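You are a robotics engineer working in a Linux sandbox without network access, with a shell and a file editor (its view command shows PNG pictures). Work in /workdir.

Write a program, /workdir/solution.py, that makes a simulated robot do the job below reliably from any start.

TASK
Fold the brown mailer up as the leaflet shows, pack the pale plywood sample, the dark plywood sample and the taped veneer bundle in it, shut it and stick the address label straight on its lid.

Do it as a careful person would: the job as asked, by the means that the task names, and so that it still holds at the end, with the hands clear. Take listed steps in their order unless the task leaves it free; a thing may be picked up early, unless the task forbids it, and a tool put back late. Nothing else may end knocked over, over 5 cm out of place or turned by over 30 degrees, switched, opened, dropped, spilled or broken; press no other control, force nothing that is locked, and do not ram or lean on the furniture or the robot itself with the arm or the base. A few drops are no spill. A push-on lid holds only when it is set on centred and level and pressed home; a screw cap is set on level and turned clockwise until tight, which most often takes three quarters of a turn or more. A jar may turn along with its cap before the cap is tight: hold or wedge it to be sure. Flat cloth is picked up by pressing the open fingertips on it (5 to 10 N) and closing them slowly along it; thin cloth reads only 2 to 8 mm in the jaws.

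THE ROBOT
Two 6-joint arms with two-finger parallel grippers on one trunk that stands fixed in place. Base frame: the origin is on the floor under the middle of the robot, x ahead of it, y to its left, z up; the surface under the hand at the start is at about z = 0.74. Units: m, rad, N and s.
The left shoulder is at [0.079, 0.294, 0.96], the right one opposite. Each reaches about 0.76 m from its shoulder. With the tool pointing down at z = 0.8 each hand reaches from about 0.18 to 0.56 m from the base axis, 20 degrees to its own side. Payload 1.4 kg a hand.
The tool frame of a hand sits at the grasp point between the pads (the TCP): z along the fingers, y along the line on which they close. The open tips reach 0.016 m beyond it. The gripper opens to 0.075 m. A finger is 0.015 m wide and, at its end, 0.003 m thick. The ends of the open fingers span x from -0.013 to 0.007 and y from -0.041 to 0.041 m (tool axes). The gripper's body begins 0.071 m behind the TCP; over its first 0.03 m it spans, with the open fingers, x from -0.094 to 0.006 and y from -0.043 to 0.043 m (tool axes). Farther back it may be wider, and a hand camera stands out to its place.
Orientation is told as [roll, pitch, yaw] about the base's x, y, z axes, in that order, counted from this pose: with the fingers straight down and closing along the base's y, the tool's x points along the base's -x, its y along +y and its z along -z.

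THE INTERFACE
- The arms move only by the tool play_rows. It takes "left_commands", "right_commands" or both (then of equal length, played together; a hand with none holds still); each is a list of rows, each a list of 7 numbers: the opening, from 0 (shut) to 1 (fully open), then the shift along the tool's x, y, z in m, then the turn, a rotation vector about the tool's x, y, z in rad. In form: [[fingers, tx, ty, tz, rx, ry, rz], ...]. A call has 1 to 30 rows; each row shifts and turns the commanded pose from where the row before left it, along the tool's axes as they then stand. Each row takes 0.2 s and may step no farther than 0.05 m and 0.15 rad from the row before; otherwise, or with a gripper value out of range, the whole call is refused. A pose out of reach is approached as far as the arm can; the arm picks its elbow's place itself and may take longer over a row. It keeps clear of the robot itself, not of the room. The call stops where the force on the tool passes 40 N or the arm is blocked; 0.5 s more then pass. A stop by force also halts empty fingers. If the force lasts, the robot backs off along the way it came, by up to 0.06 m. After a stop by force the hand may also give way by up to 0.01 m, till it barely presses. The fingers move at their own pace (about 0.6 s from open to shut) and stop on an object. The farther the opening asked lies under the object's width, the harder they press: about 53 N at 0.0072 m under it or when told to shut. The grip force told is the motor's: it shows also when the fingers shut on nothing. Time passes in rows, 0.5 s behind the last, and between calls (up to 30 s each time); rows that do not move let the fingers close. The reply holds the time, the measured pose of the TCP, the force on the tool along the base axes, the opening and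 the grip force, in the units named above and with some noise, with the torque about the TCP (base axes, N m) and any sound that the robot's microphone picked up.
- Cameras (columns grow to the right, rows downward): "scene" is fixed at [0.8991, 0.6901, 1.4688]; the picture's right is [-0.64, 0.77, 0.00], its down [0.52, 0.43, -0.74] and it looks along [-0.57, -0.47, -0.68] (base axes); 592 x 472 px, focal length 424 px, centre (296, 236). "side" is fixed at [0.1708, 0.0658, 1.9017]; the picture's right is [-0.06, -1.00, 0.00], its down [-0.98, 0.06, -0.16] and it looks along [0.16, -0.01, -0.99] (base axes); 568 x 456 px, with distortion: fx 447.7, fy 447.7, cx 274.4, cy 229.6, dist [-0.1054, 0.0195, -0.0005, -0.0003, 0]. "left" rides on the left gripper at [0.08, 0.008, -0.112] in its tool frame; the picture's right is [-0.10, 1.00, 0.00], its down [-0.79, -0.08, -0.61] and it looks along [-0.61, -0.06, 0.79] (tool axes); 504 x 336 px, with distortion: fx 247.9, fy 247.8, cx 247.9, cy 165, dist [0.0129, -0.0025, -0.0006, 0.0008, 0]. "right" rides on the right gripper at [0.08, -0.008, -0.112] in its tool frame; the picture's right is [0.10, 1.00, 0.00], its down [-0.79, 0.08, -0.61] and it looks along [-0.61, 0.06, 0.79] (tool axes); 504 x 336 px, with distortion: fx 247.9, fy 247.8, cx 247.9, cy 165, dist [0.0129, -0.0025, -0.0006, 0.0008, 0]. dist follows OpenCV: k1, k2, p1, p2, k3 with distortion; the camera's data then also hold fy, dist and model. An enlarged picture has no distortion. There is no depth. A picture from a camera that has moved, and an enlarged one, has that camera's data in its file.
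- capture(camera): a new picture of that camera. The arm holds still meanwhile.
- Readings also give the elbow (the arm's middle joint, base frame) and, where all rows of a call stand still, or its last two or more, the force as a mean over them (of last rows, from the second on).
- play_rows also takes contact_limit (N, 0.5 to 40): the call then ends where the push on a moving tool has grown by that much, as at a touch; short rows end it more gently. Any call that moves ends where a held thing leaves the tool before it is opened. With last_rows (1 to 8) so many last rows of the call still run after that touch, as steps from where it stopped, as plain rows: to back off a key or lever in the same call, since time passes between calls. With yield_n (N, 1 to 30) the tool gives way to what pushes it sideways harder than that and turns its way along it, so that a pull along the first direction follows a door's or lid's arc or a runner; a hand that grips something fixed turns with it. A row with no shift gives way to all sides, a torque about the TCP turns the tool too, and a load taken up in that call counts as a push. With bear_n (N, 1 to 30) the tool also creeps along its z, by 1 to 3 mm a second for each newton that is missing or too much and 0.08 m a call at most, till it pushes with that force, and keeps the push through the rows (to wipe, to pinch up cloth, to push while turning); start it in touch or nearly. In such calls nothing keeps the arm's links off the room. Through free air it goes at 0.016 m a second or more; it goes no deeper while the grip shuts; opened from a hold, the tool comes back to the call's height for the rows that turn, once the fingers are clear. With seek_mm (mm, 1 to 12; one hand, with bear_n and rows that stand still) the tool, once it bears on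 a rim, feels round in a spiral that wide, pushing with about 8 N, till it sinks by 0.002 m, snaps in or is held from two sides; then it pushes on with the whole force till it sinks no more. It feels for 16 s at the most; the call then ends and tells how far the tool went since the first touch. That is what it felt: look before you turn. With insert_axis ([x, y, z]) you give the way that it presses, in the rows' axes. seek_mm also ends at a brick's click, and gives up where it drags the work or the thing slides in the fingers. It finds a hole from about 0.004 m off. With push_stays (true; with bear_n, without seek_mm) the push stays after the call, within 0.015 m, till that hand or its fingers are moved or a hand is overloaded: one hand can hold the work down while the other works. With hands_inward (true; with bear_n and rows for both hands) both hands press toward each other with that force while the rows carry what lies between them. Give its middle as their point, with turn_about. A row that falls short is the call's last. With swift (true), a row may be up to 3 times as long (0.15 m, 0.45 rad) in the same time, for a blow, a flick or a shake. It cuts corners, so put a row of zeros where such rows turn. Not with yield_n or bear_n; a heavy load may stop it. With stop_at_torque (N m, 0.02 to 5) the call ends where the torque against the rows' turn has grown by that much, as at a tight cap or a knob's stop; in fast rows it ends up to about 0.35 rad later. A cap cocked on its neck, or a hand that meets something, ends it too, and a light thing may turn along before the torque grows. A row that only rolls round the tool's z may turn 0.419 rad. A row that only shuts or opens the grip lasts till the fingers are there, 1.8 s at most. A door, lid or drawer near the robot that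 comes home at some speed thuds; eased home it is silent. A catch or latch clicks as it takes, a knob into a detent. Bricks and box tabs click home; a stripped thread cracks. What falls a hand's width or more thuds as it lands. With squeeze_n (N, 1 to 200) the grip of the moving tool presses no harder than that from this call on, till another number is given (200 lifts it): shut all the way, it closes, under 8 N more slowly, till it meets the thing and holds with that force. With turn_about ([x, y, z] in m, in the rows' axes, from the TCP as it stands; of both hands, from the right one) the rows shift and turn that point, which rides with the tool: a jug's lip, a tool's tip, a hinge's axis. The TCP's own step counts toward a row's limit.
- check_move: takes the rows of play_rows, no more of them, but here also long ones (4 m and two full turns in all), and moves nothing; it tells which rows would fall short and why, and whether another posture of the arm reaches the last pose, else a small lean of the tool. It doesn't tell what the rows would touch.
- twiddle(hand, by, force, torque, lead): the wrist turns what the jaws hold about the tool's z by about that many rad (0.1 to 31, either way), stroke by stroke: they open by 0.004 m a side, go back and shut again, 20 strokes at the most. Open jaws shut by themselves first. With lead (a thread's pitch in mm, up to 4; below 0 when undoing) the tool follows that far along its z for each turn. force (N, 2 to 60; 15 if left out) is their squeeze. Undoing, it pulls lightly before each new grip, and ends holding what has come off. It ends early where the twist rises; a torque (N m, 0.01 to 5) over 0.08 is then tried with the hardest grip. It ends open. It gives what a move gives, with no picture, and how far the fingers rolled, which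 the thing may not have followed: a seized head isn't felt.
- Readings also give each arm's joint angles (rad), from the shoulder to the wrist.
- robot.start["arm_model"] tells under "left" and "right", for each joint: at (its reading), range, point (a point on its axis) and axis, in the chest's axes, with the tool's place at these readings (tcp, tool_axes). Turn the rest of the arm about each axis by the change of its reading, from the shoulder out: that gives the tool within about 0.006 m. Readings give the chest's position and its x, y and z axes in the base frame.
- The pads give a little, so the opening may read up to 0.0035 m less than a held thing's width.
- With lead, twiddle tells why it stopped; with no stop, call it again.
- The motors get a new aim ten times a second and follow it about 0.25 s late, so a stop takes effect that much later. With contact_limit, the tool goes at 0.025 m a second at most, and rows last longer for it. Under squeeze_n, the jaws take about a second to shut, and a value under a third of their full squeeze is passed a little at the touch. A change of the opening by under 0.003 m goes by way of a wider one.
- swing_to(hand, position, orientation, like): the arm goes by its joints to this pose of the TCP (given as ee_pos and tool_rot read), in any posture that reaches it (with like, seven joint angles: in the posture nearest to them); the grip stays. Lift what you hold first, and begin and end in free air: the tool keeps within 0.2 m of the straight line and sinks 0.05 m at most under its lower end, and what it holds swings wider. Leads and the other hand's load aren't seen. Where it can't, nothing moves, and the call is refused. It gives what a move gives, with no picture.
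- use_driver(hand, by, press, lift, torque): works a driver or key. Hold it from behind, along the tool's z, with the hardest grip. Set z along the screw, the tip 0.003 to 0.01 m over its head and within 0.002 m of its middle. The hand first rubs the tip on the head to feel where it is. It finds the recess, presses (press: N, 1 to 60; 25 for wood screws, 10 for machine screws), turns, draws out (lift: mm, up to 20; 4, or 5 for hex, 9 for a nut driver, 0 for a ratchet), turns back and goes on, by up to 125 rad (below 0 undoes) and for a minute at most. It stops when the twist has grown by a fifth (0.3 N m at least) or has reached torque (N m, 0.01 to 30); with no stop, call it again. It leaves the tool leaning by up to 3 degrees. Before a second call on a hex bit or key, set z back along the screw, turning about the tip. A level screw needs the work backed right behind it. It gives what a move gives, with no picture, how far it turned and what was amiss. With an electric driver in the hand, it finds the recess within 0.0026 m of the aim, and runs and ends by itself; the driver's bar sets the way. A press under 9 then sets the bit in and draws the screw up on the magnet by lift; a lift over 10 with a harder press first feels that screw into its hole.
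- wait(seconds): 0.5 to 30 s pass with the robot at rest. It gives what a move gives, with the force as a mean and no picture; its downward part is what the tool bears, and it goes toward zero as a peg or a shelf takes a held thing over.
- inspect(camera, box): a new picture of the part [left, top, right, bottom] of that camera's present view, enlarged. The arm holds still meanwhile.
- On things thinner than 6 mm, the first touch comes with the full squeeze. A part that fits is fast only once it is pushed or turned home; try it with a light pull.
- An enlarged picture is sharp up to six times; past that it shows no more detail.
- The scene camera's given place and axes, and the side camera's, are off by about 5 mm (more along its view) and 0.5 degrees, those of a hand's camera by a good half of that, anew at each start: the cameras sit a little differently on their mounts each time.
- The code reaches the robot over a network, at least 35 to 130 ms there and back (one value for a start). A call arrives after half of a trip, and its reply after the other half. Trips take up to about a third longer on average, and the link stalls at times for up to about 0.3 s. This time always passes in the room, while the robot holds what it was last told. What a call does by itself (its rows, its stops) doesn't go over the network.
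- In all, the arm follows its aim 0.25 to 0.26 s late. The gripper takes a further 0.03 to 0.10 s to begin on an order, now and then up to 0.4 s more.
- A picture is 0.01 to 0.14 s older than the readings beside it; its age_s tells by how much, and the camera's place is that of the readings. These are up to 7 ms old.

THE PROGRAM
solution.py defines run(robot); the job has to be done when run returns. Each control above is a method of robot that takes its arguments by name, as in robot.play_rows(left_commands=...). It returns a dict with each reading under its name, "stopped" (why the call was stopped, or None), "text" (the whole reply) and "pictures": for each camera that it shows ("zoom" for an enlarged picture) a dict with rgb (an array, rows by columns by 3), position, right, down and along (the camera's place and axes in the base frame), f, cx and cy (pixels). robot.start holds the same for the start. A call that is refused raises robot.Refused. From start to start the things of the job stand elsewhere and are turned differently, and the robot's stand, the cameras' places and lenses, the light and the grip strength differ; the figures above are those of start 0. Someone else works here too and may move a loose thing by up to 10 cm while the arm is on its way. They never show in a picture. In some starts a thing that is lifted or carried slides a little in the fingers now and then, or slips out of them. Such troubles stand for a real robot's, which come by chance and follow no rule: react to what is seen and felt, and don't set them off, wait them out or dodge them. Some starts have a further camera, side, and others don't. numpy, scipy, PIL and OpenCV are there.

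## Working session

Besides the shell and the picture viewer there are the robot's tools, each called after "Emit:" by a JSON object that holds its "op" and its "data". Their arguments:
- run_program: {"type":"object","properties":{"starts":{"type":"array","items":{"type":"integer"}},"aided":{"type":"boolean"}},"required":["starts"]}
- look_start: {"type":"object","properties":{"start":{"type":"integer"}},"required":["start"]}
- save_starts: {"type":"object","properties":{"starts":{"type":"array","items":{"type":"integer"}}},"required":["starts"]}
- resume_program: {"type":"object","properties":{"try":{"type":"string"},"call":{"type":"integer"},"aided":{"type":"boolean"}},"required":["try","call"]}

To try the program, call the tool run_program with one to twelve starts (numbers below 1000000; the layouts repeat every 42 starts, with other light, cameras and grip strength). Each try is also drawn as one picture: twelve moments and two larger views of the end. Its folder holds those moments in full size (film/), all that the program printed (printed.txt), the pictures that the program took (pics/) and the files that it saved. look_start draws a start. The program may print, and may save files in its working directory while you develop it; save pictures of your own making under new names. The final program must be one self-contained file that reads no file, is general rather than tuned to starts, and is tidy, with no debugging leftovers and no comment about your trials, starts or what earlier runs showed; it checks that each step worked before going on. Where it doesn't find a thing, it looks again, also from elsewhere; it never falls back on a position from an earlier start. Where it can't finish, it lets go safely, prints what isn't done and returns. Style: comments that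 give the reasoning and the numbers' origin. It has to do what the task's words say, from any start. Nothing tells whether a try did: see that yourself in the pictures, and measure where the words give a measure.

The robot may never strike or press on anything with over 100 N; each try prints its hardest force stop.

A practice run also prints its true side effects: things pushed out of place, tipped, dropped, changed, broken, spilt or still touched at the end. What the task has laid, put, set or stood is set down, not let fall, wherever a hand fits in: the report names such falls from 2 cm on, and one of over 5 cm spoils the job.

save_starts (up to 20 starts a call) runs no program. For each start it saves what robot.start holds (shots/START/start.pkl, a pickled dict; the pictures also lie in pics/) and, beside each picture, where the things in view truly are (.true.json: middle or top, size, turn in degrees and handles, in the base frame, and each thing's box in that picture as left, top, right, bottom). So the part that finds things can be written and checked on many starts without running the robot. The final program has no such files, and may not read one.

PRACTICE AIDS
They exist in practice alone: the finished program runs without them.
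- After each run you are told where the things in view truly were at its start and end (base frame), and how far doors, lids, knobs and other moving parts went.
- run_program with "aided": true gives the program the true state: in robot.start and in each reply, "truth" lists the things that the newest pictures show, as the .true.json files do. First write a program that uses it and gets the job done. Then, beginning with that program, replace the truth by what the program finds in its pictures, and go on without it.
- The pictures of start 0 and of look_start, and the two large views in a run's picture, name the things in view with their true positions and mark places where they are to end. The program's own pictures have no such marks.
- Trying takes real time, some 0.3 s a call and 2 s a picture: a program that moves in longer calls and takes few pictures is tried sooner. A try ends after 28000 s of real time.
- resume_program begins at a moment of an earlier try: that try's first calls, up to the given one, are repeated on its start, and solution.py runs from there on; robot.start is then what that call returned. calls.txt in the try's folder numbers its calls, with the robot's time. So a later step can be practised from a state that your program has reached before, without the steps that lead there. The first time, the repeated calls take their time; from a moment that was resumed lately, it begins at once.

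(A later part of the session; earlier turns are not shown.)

```bash
cd /workdir; wc -l src/*.py tools/*.py; for d in runs/058_start*; do echo $d; grep -E "^(POSE|RETRY|FAIL|  learn)" $d/log.txt | head -8; done
```

```text
   115 src/dev.py
    91 src/end.py
    91 src/end_v1.py
    28 src/geo.py
    26 src/kin.py
   215 src/lib.py
   126 src/lib_v1.py
   170 src/lib_v3.py
   289 src/ops.py
    30 src/ops_v1.py
   100 src/ops_v2.py
   108 src/ops_v3.py
   237 src/ops_v4.py
   253 src/ops_v5.py
   273 src/ops_v6.py
   173 src/plan.py
   151 src/plan_v1.py
   130 src/vis.py
    47 src/x0.py
    41 src/x1.py
    54 src/x10.py
    51 src/x11.py
    23 src/x12.py
    19 src/x2.py
    21 src/x3.py
    22 src/x4.py
    21 src/x5.py
    18 src/x6.py
    47 src/x7.py
    50 src/x8.py
    52 src/x9.py
    15 src/xc.py
    12 src/xt.py
    37 tools/cal.py
    44 tools/cal2.py
    33 tools/cal3.py
    42 tools/design.py
    26 tools/dry.py
    49 tools/fing.py
     6 tools/keep.py
    13 tools/lay.py
    15 tools/mk.py
    53 tools/mock.py
    54 tools/o.py
     6 tools/off.py
    16 tools/parts.py
    60 tools/pl.py
    93 tools/plan.py
     6 tools/rec.py
     8 tools/ser.py
    10 tools/summ.py
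    17 tools/t1.py
    15 tools/tab.py
    29 tools/vz.py
  3731 total
runs/058_start1
POSE [  -2.     5.3 -360.2] 0.84 669 2
  learn 337 1 [-0.9  0.1  0.1] [6.2 0.5 2.3]
  learn 265 3 [ 0.4  0.5 -0.3] [-0.4 -0.1 -3.3]
  learn 208 1 [ 0.3  0.  -0.1] [ 2.  -1.  -0.4]
  learn 127 7 [ 0.7 -0.2 -0.3] [ 0.  -1.8 -1.6]
  learn 172 0 [ 0.1  0.1 -0.1] [ 0.1 -0.5 -0. ]
  learn 83 0 [0.1 0.  0. ] [-0.1  0.2 -0.4]
  learn 200 3 [ 0.2 -0.2 -0. ] [-0.2  0.6  0.3]
runs/058_start13
POSE [-0.2 -5.1 -0.3] 0.88 653 2
  learn 301 1 [ 0.5 -2.   0.4] [-4.7 -1.7 -1.4]
  learn 273 0 [-0.1  0.1  0.1] [-1.4 -0.2  1.6]
  learn 269 1 [-0.   0.1 -0.1] [ 0.1 -0.5 -0.1]
  learn 139 1 [ 0.2 -0.1 -0.1] [ 0.5 -1.1 -0.2]
  learn 208 0 [-0.  -0.1 -0. ] [-0.3  0.3  0.3]
  learn 173 1 [0.1 0.1 0. ] [ 0.8 -0.8 -0.2]
  learn 231 1 [-0.1 -0.1  0.1] [-0.3  0.8 -0.3]
runs/058_start20
POSE [-0.5 -2.4  0.1] 0.83 663 2
  learn 215 1 [ 1.2 -1.4 -0.8] [ 0.5 -1.   2.4]
  learn 163 0 [0.3 0.1 0.2] [-0.6 -0.3  0.5]
  learn 99 0 [ 0.1  0.  -0. ] [-0.9  0.2  0.8]
  learn 74 2 [ 0.3 -0.1 -0.2] [-0.4 -1.1 -1.2]
  learn 110 2 [-0.  -0.3  0.1] [-0.9 -0.6  0.4]
  learn 43 0 [ 0.1 -0.   0. ] [-0.6  0.  -0.3]
  learn 173 4 [ 0.2 -0.6  0. ] [-1.4  0.1 -0.2]
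runs/058_start25
POSE [-0.8  4.8 -0.4] 0.84 649 2
  learn 170 1 [-0.8 -0.9 -3.2] [ 8.9  2.6 -0.4]
  learn 66 1 [0.6 0.2 0.2] [ 0.6 -0.4 -1.1]
  learn 103 0 [ 0. -0.  0.] [-0.5  0.2  0.7]
  learn 38 1 [-0.2 -0.   0.1] [-0.3 -1.   0.6]
  learn 66 1 [-0.1 -0.1  0.1] [-0.9 -0.4  0.9]
  learn 0 0 [0. 0. 0.] [0. 0. 0.]
  learn 154 1 [0.1 0.2 0.2] [ 0.3 -1.8  0.1]
runs/058_start26
POSE [-1.1 -0.1 -0.2] 0.89 694 2
  learn 292 1 [ 1.2 -1.9 -1.6] [-2.2  5.   5. ]
  learn 284 0 [0.3 0.  0.2] [-0.5 -0.6  0.9]
  learn 306 1 [-0.  -0.  -0.2] [-0.2 -0.1 -0.6]
  learn 187 3 [ 0.2 -0.1 -0.2] [ 0.5 -1.9 -0.2]
  learn 155 1 [-0.1 -0.  -0.1] [-0.2 -0.7 -0.3]
  learn 167 1 [0.2 0.1 0. ] [ 0.4 -0.5 -0. ]
  learn 221 1 [-0.1 -0.2  0. ] [-0.1 -0.1 -0.1]
runs/058_start29
POSE [-5.2  1.7  0.5] 0.84 724 2
  learn 248 2 [-1.2 -0.9 -2.5] [11.7  4.8  2.7]
  learn 196 2 [0.7 0.2 0. ] [-0.9 -0.5 -1.3]
  learn 162 1 [-0.1 -0.1 -0.1] [ 2.  -0.3 -1.2]
  learn 56 1 [ 0.2 -0.1 -0.1] [-0.5 -0.1 -0.3]
  learn 126 2 [ 0.1 -0.  -0.1] [ 0.  -1.2 -1.3]
  learn 110 2 [ 0.3 -0.1  0. ] [-1.4  0.2 -0.7]
  learn 191 2 [ 0.2 -0.1 -0. ] [-0.3 -0.1  1. ]
runs/058_start31
POSE [  5.5 -15.9   0.4] 0.93 815 2
  learn 310 3 [ 2.4  0.3 -1.9] [7.4 2.  1.6]
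  learn 349 1 [0.3 0.1 0.4] [-0.7  0.   0.2]
  learn 318 0 [-0.1 -0.1 -0.1] [-0.5  0.1 -0.3]
  learn 227 2 [ 0.3 -0.2 -0.1] [-1.  -0.1 -0.8]
  learn 147 1 [-0.  -0.1  0. ] [-0.1 -0.9 -0.3]
  learn 198 2 [ 0.3 -0.   0. ] [-0.1 -0.1  0.4]
  learn 155 1 [ 0.  -0.1  0.1] [-0.1  0.2 -0.4]
runs/058_start38
POSE [-5.1 -5.  -0.2] 0.91 694 2
  learn 317 4 [ 0.6 -5.8 -1.3] [-4.9  2.2 -3.4]
  learn 322 0 [-0.4 -0.   0. ] [-0.5  0.3  0.2]
  learn 244 2 [ 0.2  0.2 -0.1] [-2.   0.1 -0.2]
  learn 257 2 [ 0.3 -0.1 -0.2] [-0.2 -1.1 -1.1]
  learn 193 1 [ 0.  -0.   0.1] [ 0.5 -0.2 -0. ]
  learn 189 1 [0.1 0.  0.1] [ 0.3 -0.2 -0.8]
  learn 184 1 [ 0.  -0.1  0.1] [-0.2  0.3 -0.7]
runs/058_start40
POSE [ 5.8 -3.   0.3] 0.93 838 2
  learn 300 2 [-1.4 -1.6  1.3] [-1.7 -0.5 -0.5]
  learn 244 0 [-0.1  0.1 -0.2] [-0.7 -0.  -0.1]
  learn 146 1 [ 0.   0.1 -0.3] [ 0.1  0.6 -0.8]
  learn 126 2 [ 0.3 -0.1 -0.2] [ 0.6 -1.7 -0.6]
  learn 116 0 [ 0. -0. -0.] [-0.  -0.5 -0.1]
  learn 108 1 [0.2 0.1 0. ] [-0.9 -0.2  0.3]
  learn 267 1 [-0.1 -0.1  0.1] [-0.8  0.3 -0.2]
runs/058_start5
POSE [  -3.3    1.8 -360.2] 0.92 675 2
  learn 340 1 [ 0.5  0.1 -1. ] [0.2 3.7 7. ]
  learn 342 2 [0.6 0.1 0.3] [-1.1 -0.3 -0.2]
  learn 225 2 [-0.   0.1 -0.2] [ 0.3 -0.6 -0.4]
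  learn 144 2 [ 0.2 -0.2 -0.1] [-0.6 -1.3 -0.7]
  learn 184 1 [ 0.1 -0.1  0.1] [-0.  -0.4  0.7]
  learn 95 2 [0.2 0.  0.1] [-0.2  0.6 -0.6]
  learn 287 3 [ 0.1 -0.2  0.1] [-0.   0.4 -0.5]
runs/058_start7
POSE [ 0.4 -1.7 -0.5] 0.88 695 2
  learn 360 1 [-0.5 -1.3 -2.3] [1.2 8.5 4.4]
  learn 349 2 [ 0.6  0.2 -0.1] [-0.3 -0.1 -1.9]
  learn 280 2 [ 0.3  0.1 -0.1] [ 1.5 -1.1 -0.4]
  learn 160 2 [ 0.3 -0.3 -0.1] [-0.2 -1.3 -0.4]
  learn 232 1 [ 0.   0.1 -0.1] [ 0.2 -1.1  0.3]
  learn 182 1 [ 0.2 -0.   0. ] [ 0.2 -0.3 -0.1]
  learn 292 2 [-0.1 -0.1  0.1] [-0.6  1.1 -0.4]
runs/058_start9
POSE [ 1.5 -4.6  0.5] 0.95 831 2
  learn 307 2 [ 1.9 -0.9 -1. ] [3.  4.7 6.3]
  learn 270 1 [-0.   0.   0.2] [-2.  -0.1  1.9]
  learn 167 2 [-0.2 -0.1 -0.1] [-2.5  0.8 -0.3]
  learn 128 3 [ 0.1 -0.2 -0.1] [-1.  -1.9 -1.3]
  learn 177 1 [-0.  -0.1  0. ] [-0.9 -0.5  0.4]
  learn 124 1 [0.1 0.  0. ] [ 0.6 -0.4  0.6]
  learn 243 1 [-0.  -0.1  0. ] [ 0.1  0.4 -0.3]
```

```bash
cd /workdir; cat src/vis.py
```

```text
# ---- pictures ----
CARD=3.
SLOTS=[[(sx*95.4,sy*20),(sx*99.8,sy*20),(sx*99.8,sy*45.5),(sx*95.4,sy*45.5)] for sx in(1,-1) for sy in(1,-1)]
def inside(poly,P):
    a=A(poly,float); b=np.roll(a,-1,0); d=b-a; y=P[:,1:2]
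    return (((a[:,1]>y)!=(b[:,1]>y))&(P[:,0:1]<a[:,0]+(y-a[:,1])*d[:,0]/np.where(d[:,1]==0,1e-9,d[:,1]))).sum(1)%2==1
def on_card(P): return np.any([inside(p[3],P) for p in PANELS.values()],0)&~np.any([inside(s,P) for s in SLOTS],0)
def outline(step=5):
    """points along each panel's border: panel number, place, outward normal, and whether a crease runs there"""
    rows=[]
    for i,(n,(_,_,_,poly)) in enumerate(PANELS.items()):
        for ring in [poly]+(SLOTS if n=='base' else []):
            for a,b in zip(A(ring,float),np.roll(A(ring,float),-1,0)):
                L=norm(b-a)
                if L<3: continue
                k=max(1,int(L/step)); P=a+(b-a)*((np.arange(k)+.5)/k)[:,None]; o=A([b[1]-a[1],a[0]-b[0]])/L
                if inside(ring,P[:1]+.3*o)[0]==(ring is poly): o=-o
                rows.append(np.c_[np.full(k,i),P,np.tile(o,(k,1)),on_card(P+1.2*o)])
    r=np.vstack(rows); return r[:,0].astype(int),np.c_[r[:,1:3],0*r[:,0]],np.c_[r[:,3:5],0*r[:,0]],r[:,5]>0
EDGE_PANEL,EDGE_AT,EDGE_OUT,EDGE_CREASE=outline()
GREEN=A([98,123,100.])
class View:
    def __init__(s,pic):
        rgb=pic['rgb'].astype(np.float32); s.p=A(pic['position'])*1000; s.R=frame(pic['along'],pic['right'])
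        s.f=A([pic['f'],pic.get('fy',pic['f'])]); s.c=A([pic['cx'],pic['cy']]); s.k=pic.get('dist',np.zeros(5))
        c=rgb[::4,::4].reshape(-1,3); c=c[(c[:,1]>1.1*c[:,0])&(c[:,1]>1.05*c[:,2])&(c[:,1]>45)]
        s.rgb=rgb*(GREEN/np.median(c,0) if len(c)>150 else np.ones(3)).astype(np.float32); s.soft=cv2.GaussianBlur(s.rgb,(0,0),.7)
        s.spread=np.r_[[rad(.5)]*3,5,5,5]
    def pixel(s,P,pose=None):
        R,p=pose or (s.R,s.p); d=(P-p)@R; z=np.maximum(d[...,2],5); x,y=np.clip(d[...,0]/z,-1.6,1.6),np.clip(d[...,1]/z,-1.6,1.6); r=x*x+y*y; k=s.k; g=1+k[0]*r+k[1]*r*r
        return np.stack([x*g+2*k[2]*x*y+k[3]*(r+2*x*x),y*g+k[2]*(r+2*y*y)+2*k[3]*x*y],-1)*s.f+s.c
    def sample(s,U,im=None): return cv2.remap(s.soft if im is None else im,U[...,0].astype(np.float32),U[...,1].astype(np.float32),cv2.INTER_LINEAR,borderMode=cv2.BORDER_REPLICATE)
    def within(s,U,m=3): h,w=s.rgb.shape[:2]; return (U[...,0]>m)&(U[...,0]<w-1-m)&(U[...,1]>m)&(U[...,1]<h-1-m)
    def moved(s,x): return expm(x[:3])@s.R,s.p+x[3:]
    def across(s,U,n,L):
        """colours on lines across edge points U, in half pixels: offsets, the fall of red there, and the colours 3 px before and behind"""
        o=np.arange(-L-3,L+3.1,.5); W=U[:,None]+o[:,None]*n[:,None]; C=s.sample(W)
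        return o[6:-6],C[:,4:-8]-C[:,8:-4],C[:,:-12],C[:,12:],s.within(W[:,6:-6])
def warmth(c): return (c[...,0]-c[...,1])/(c.sum(-1)+30)
def yellowness(c): return (c[...,0]-c[...,2])/(c.sum(-1)+30)
def is_card(c): return (warmth(c)>.01)&(yellowness(c)>.065)&(c[...,0]>70)
def is_table(c): return (warmth(c)<-.04)&(c[...,1]>1.08*c[...,2])
def normals(v,P,T,out,pose):
    U=v.pixel(P,pose); t=v.pixel(P+T,pose)-U; n=t[:,::-1]*[1,-1]/np.maximum(norm(t,axis=1),1e-6)[:,None]
    return U,n*np.sign(((v.pixel(P+out,pose)-U)*n).sum(1))[:,None]
def peaks(o,g,ok,L,least):
    """where on each line the step g is strongest, nearer ones preferred, and which lines have a step at all"""
    sc=np.where(ok,g,0)*np.exp(-.5*(o/L)**2); j=np.clip(sc.argmax(1),1,len(o)-2); i=np.arange(len(j)); a,b,c=g[i,j-1],g[i,j],g[i,j+1]
    return o[j]+.5*np.clip(.5*(a-c)/np.minimum(a-2*b+c,-1e-6),-1,1),sc[i,j]>least
def settle(res,x,prior,scale,rounds=4):
    """robust least squares; prior is the information on x about 0. Gives x, the residuals and the information that they add"""
    step=1e-3/np.sqrt(np.diag(prior)); r=res(x); J=np.stack([(res(x+e*h)-r)/h for e,h in zip(np.eye(len(x)),step)],1); dx=0*x
    for _ in range(rounds):
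        w=.25/(1+((r+J@dx)/scale)**2)**1.5/scale**2; H=J.T@(J*w[:,None]); dx=-np.linalg.solve(H+prior,J.T@(w*r)+prior@x)
    return x+dx,r+J@dx,H
def placed(pose): return rot(Z,pose[2]),A([pose[0],pose[1],TABLE])
def flat_edges(v,P,O,pose,L):
    U,n=normals(v,P,np.cross(Z,O),O,pose); o,fall,a,b,ok=v.across(U,n,L)
    d,good=peaks(o,fall[...,0]/(a[...,0]+20),ok&is_card(a)&(is_table(b)|(is_card(b)&(L<5))),L,.06)
    return good,(U+d[:,None]*n)[good],n[good]
def sight(v,pose,prior,L=32):
    """where the camera must be to see the flat blank as it does: the change of its pose, the information on that, and the edge points that fit"""
    M,c=placed(pose); P=(EDGE_AT[~EDGE_CREASE]+CARD*Z)@M.T+c; O=EDGE_OUT[~EDGE_CREASE]@M.T; x=np.zeros(6)
    for l in[l for l in(32,32,24,16,10,6,4,3,3) if l<=L]:
        good,E,n=flat_edges(v,P,O,v.moved(x),l)
        x,r,H=settle(lambda x:((v.pixel(P[good],v.moved(x))-E)*n).sum(1),x,prior,max(.5,l/4))
    return x,H,int((abs(r)<.7).sum())
def find_flat(views):
    """pose of the flat blank: its shape is slid and turned over the pictures laid on the table, then fitted to the edges"""
    px=5; g=np.stack(np.meshgrid(np.arange(-100,1000,px),np.arange(-650,650,px),[TABLE],indexing='ij'),-1)[:,:,0]; votes=0
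    for v in views: U=v.pixel(g); c=v.sample(U); votes=votes+(is_card(c)*1.-is_table(c))*(v.within(U)&((g-v.p)@v.R[:,2]>50))
    t=np.stack(np.meshgrid(*[np.arange(-350,351,px)]*2,indexing='ij'),-1); shape=on_card(t.reshape(-1,2)*1.).reshape(t.shape[:2]).astype(np.float32)
    shape=2*shape-cv2.dilate(shape,np.ones((13,13))); mid=len(t)//2; best=[]
    for yaw in range(0,360,3):
        m=cv2.matchTemplate(np.clip(votes,-1,1).astype(np.float32),cv2.warpAffine(shape,cv2.getRotationMatrix2D((mid,mid),yaw,1),shape.shape),cv2.TM_CCORR)
        i,j=np.unravel_index(m.argmax(),m.shape); best.append((m.max()/np.abs(shape).sum(),*g[i+mid,j+mid,:2],(yaw+270)%360-270))
    score,*pose=max(best); pose=A(pose,float); x=np.zeros(3+6*len(views)); prior=np.diag(1/np.concatenate([[20,20,5]]+[v.spread for v in views])**2)
    def points(x): M,c=placed(pose+x[:3]); return (EDGE_AT[~EDGE_CREASE]+CARD*Z)@M.T+c,EDGE_OUT[~EDGE_CREASE]@M.T
    for L in(24,16,10,6,4,3):
        found=[flat_edges(v,*points(x),v.moved(d),L) for v,d in zip(views,x[3:].reshape(-1,6))]
        def res(x): P=points(x)[0]; return np.concatenate([((v.pixel(P[k],v.moved(d))-E)*n).sum(1) for v,d,(k,E,n) in zip(views,x[3:].reshape(-1,6),found)])
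        x,r,_=settle(res,x,prior,max(.5,L/4))
    return pose+x[:3],score,int((abs(r)<.7).sum())
def finger_outline():
    """points, directions and outward sides of the open fingers' outline as the hand's camera sees it (tool frame)"""
    rows=[]
    for s in(1,-1):
        face=[(x,37.5*s,z) for x,z in((5.5,14.1),(-2.7,14.5),(-6.7,11.5),(-15.2,2),(-26,-14.2),(-36,-29.6))]
        back=[(7.5,(37.5+t)*s,z) for t,z in((1.6,14.6),(3.7,5.6),(5.3,-4.4),(7.2,-14.4),(13.6,-29.4),(19.9,-44.4))]
        for line,out in((face,(0,-s,0)),(back,(0,s,0)),([(6.9,39.4*s,13.8),(6.9,38.2*s,13.8)],(1,0,1))):
            rows+=[np.r_[a+(b-a)*u,unit(b-a),out] for a,b in zip(A(line),A(line)[1:]) for u in(.125,.375,.625,.875)]
    return np.split(A(rows),3,1)
FINGER_AT,FINGER_DIR,FINGER_OUT=finger_outline()
def seat(v,h):
    """how the camera sits on its mount, from the open fingers' outline, and the information on that"""
    Rm,pm=mount(h); pose=lambda x:(expm(x[:3])@Rm,pm+x[3:]); x=np.zeros(6)
    for L in(16,10,6,3,3):
        U,n=normals(v,FINGER_AT,FINGER_DIR,FINGER_OUT,pose(x)); o,fall,a,b,_=v.across(U,n,L)
        d,good=peaks(o,-fall.mean(-1),(is_card(b)|is_table(b))&(b.max(-1)>1.4*a.max(-1)),L,7); E=(U+d[:,None]*n)[good]
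        x,r,H=settle(lambda x:((v.pixel(FINGER_AT[good],pose(x))-E)*n[good]).sum(1),x,np.diag(1/SPREAD[28:]**2),max(.7,L/4))
    return x,H,int((abs(r)<.7).sum())
def read_joints(v,h): Rm,pm=mount(h); R=v.R@Rm.T; return ik(h,v.p-R@pm,R)[0]
def camera_slopes(h,q,play,cal):
    """the camera's true pose, and how it turns and shifts with each hidden error"""
    R,p=true_camera(h,q,play,cal); step=[true_camera(h,q,play,cal+e*1e-3) for e in np.diag(SPREAD)]
    return R,p,np.stack([np.r_[logm(a@R.T),b-p]/1e-3 for a,b in step],1)
def learn(arm,v,pose):
    """one picture of the flat blank improves the arm's hidden errors (a Kalman step, in units of their spread); False if it doesn't fit"""
    q=read_joints(v,arm.h); v.R,v.p,J=camera_slopes(arm.h,q,arm.play,arm.cal); noise=np.diag(np.r_[[.001]*3,[.3]*3]**2); C=J@arm.doubt@J.T+noise
    x,H,n=sight(v,pose,np.linalg.inv(C)); odd=x@np.linalg.solve(C,x); log('  learn',n,round(odd),deg(x[:3]),x[3:])
    if n<60 or odd>40: return False
    R,p=v.moved(x); W=np.linalg.inv(np.eye(6)+H@noise)@H; x=np.linalg.solve(H+1e-9*np.linalg.inv(C),(H+np.linalg.inv(C))@x); info=np.linalg.inv(arm.doubt)+J.T@W@J; g=J.T@W@x
    m,Hm,k=seat(v,arm.h)
    if k>50: D=np.diag(SPREAD)[28:]; info=info+D.T@Hm@D/4; g=g+D.T@Hm@(m-arm.cal[28:])/4
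    arm.doubt=np.linalg.inv(info); arm.cal=arm.cal+SPREAD*(arm.doubt@g); v.R,v.p=R,p
    return True
AWAY=A([-.2,.2,1.3,1.5,1.57,0]); WATCH=ik(RIGHT,A([275.,-262,1020])-aim(30,60)@TIP,aim(30,60))[0]
LOOKS=A([[-.1,.35,1.84,1.1,1.04,-.32],[.07,-.38,2.24,.76,1.08,-.61],[.34,-.22,2.79,-.41,1.3,-1.46],[1.01,.29,2.25,-.19,2,-1.45],[.68,.45,1.86,.32,1.86,-1.55],
         [.74,.98,.82,1.1,1.25,-1.14],[1.03,.49,1.62,1.25,2.02,-.27],[.96,.95,.82,1.37,1.92,1.13],[.28,.27,2.29,-.13,1.18,1.81]])
def survey(b):
    key=str(START%42)
    b.box(); b.joints({h:AWAY for h in NAME},75)
    if key in CALS:
        for h in NAME: b.arm[h].cal=A(CALS[key][h])
        return
    pose=[*b.c[:2],b.yaw]
    for h in NAME:
        for q in LOOKS: b.joints({h:q}); learn(b.arm[h],View(b.r.capture(camera=NAME[h])['pictures'][NAME[h]]),pose)
        b.joints({h:AWAY})
    pickle.dump({h:b.arm[h].cal for h in NAME},open('cal.pkl','wb'))
```

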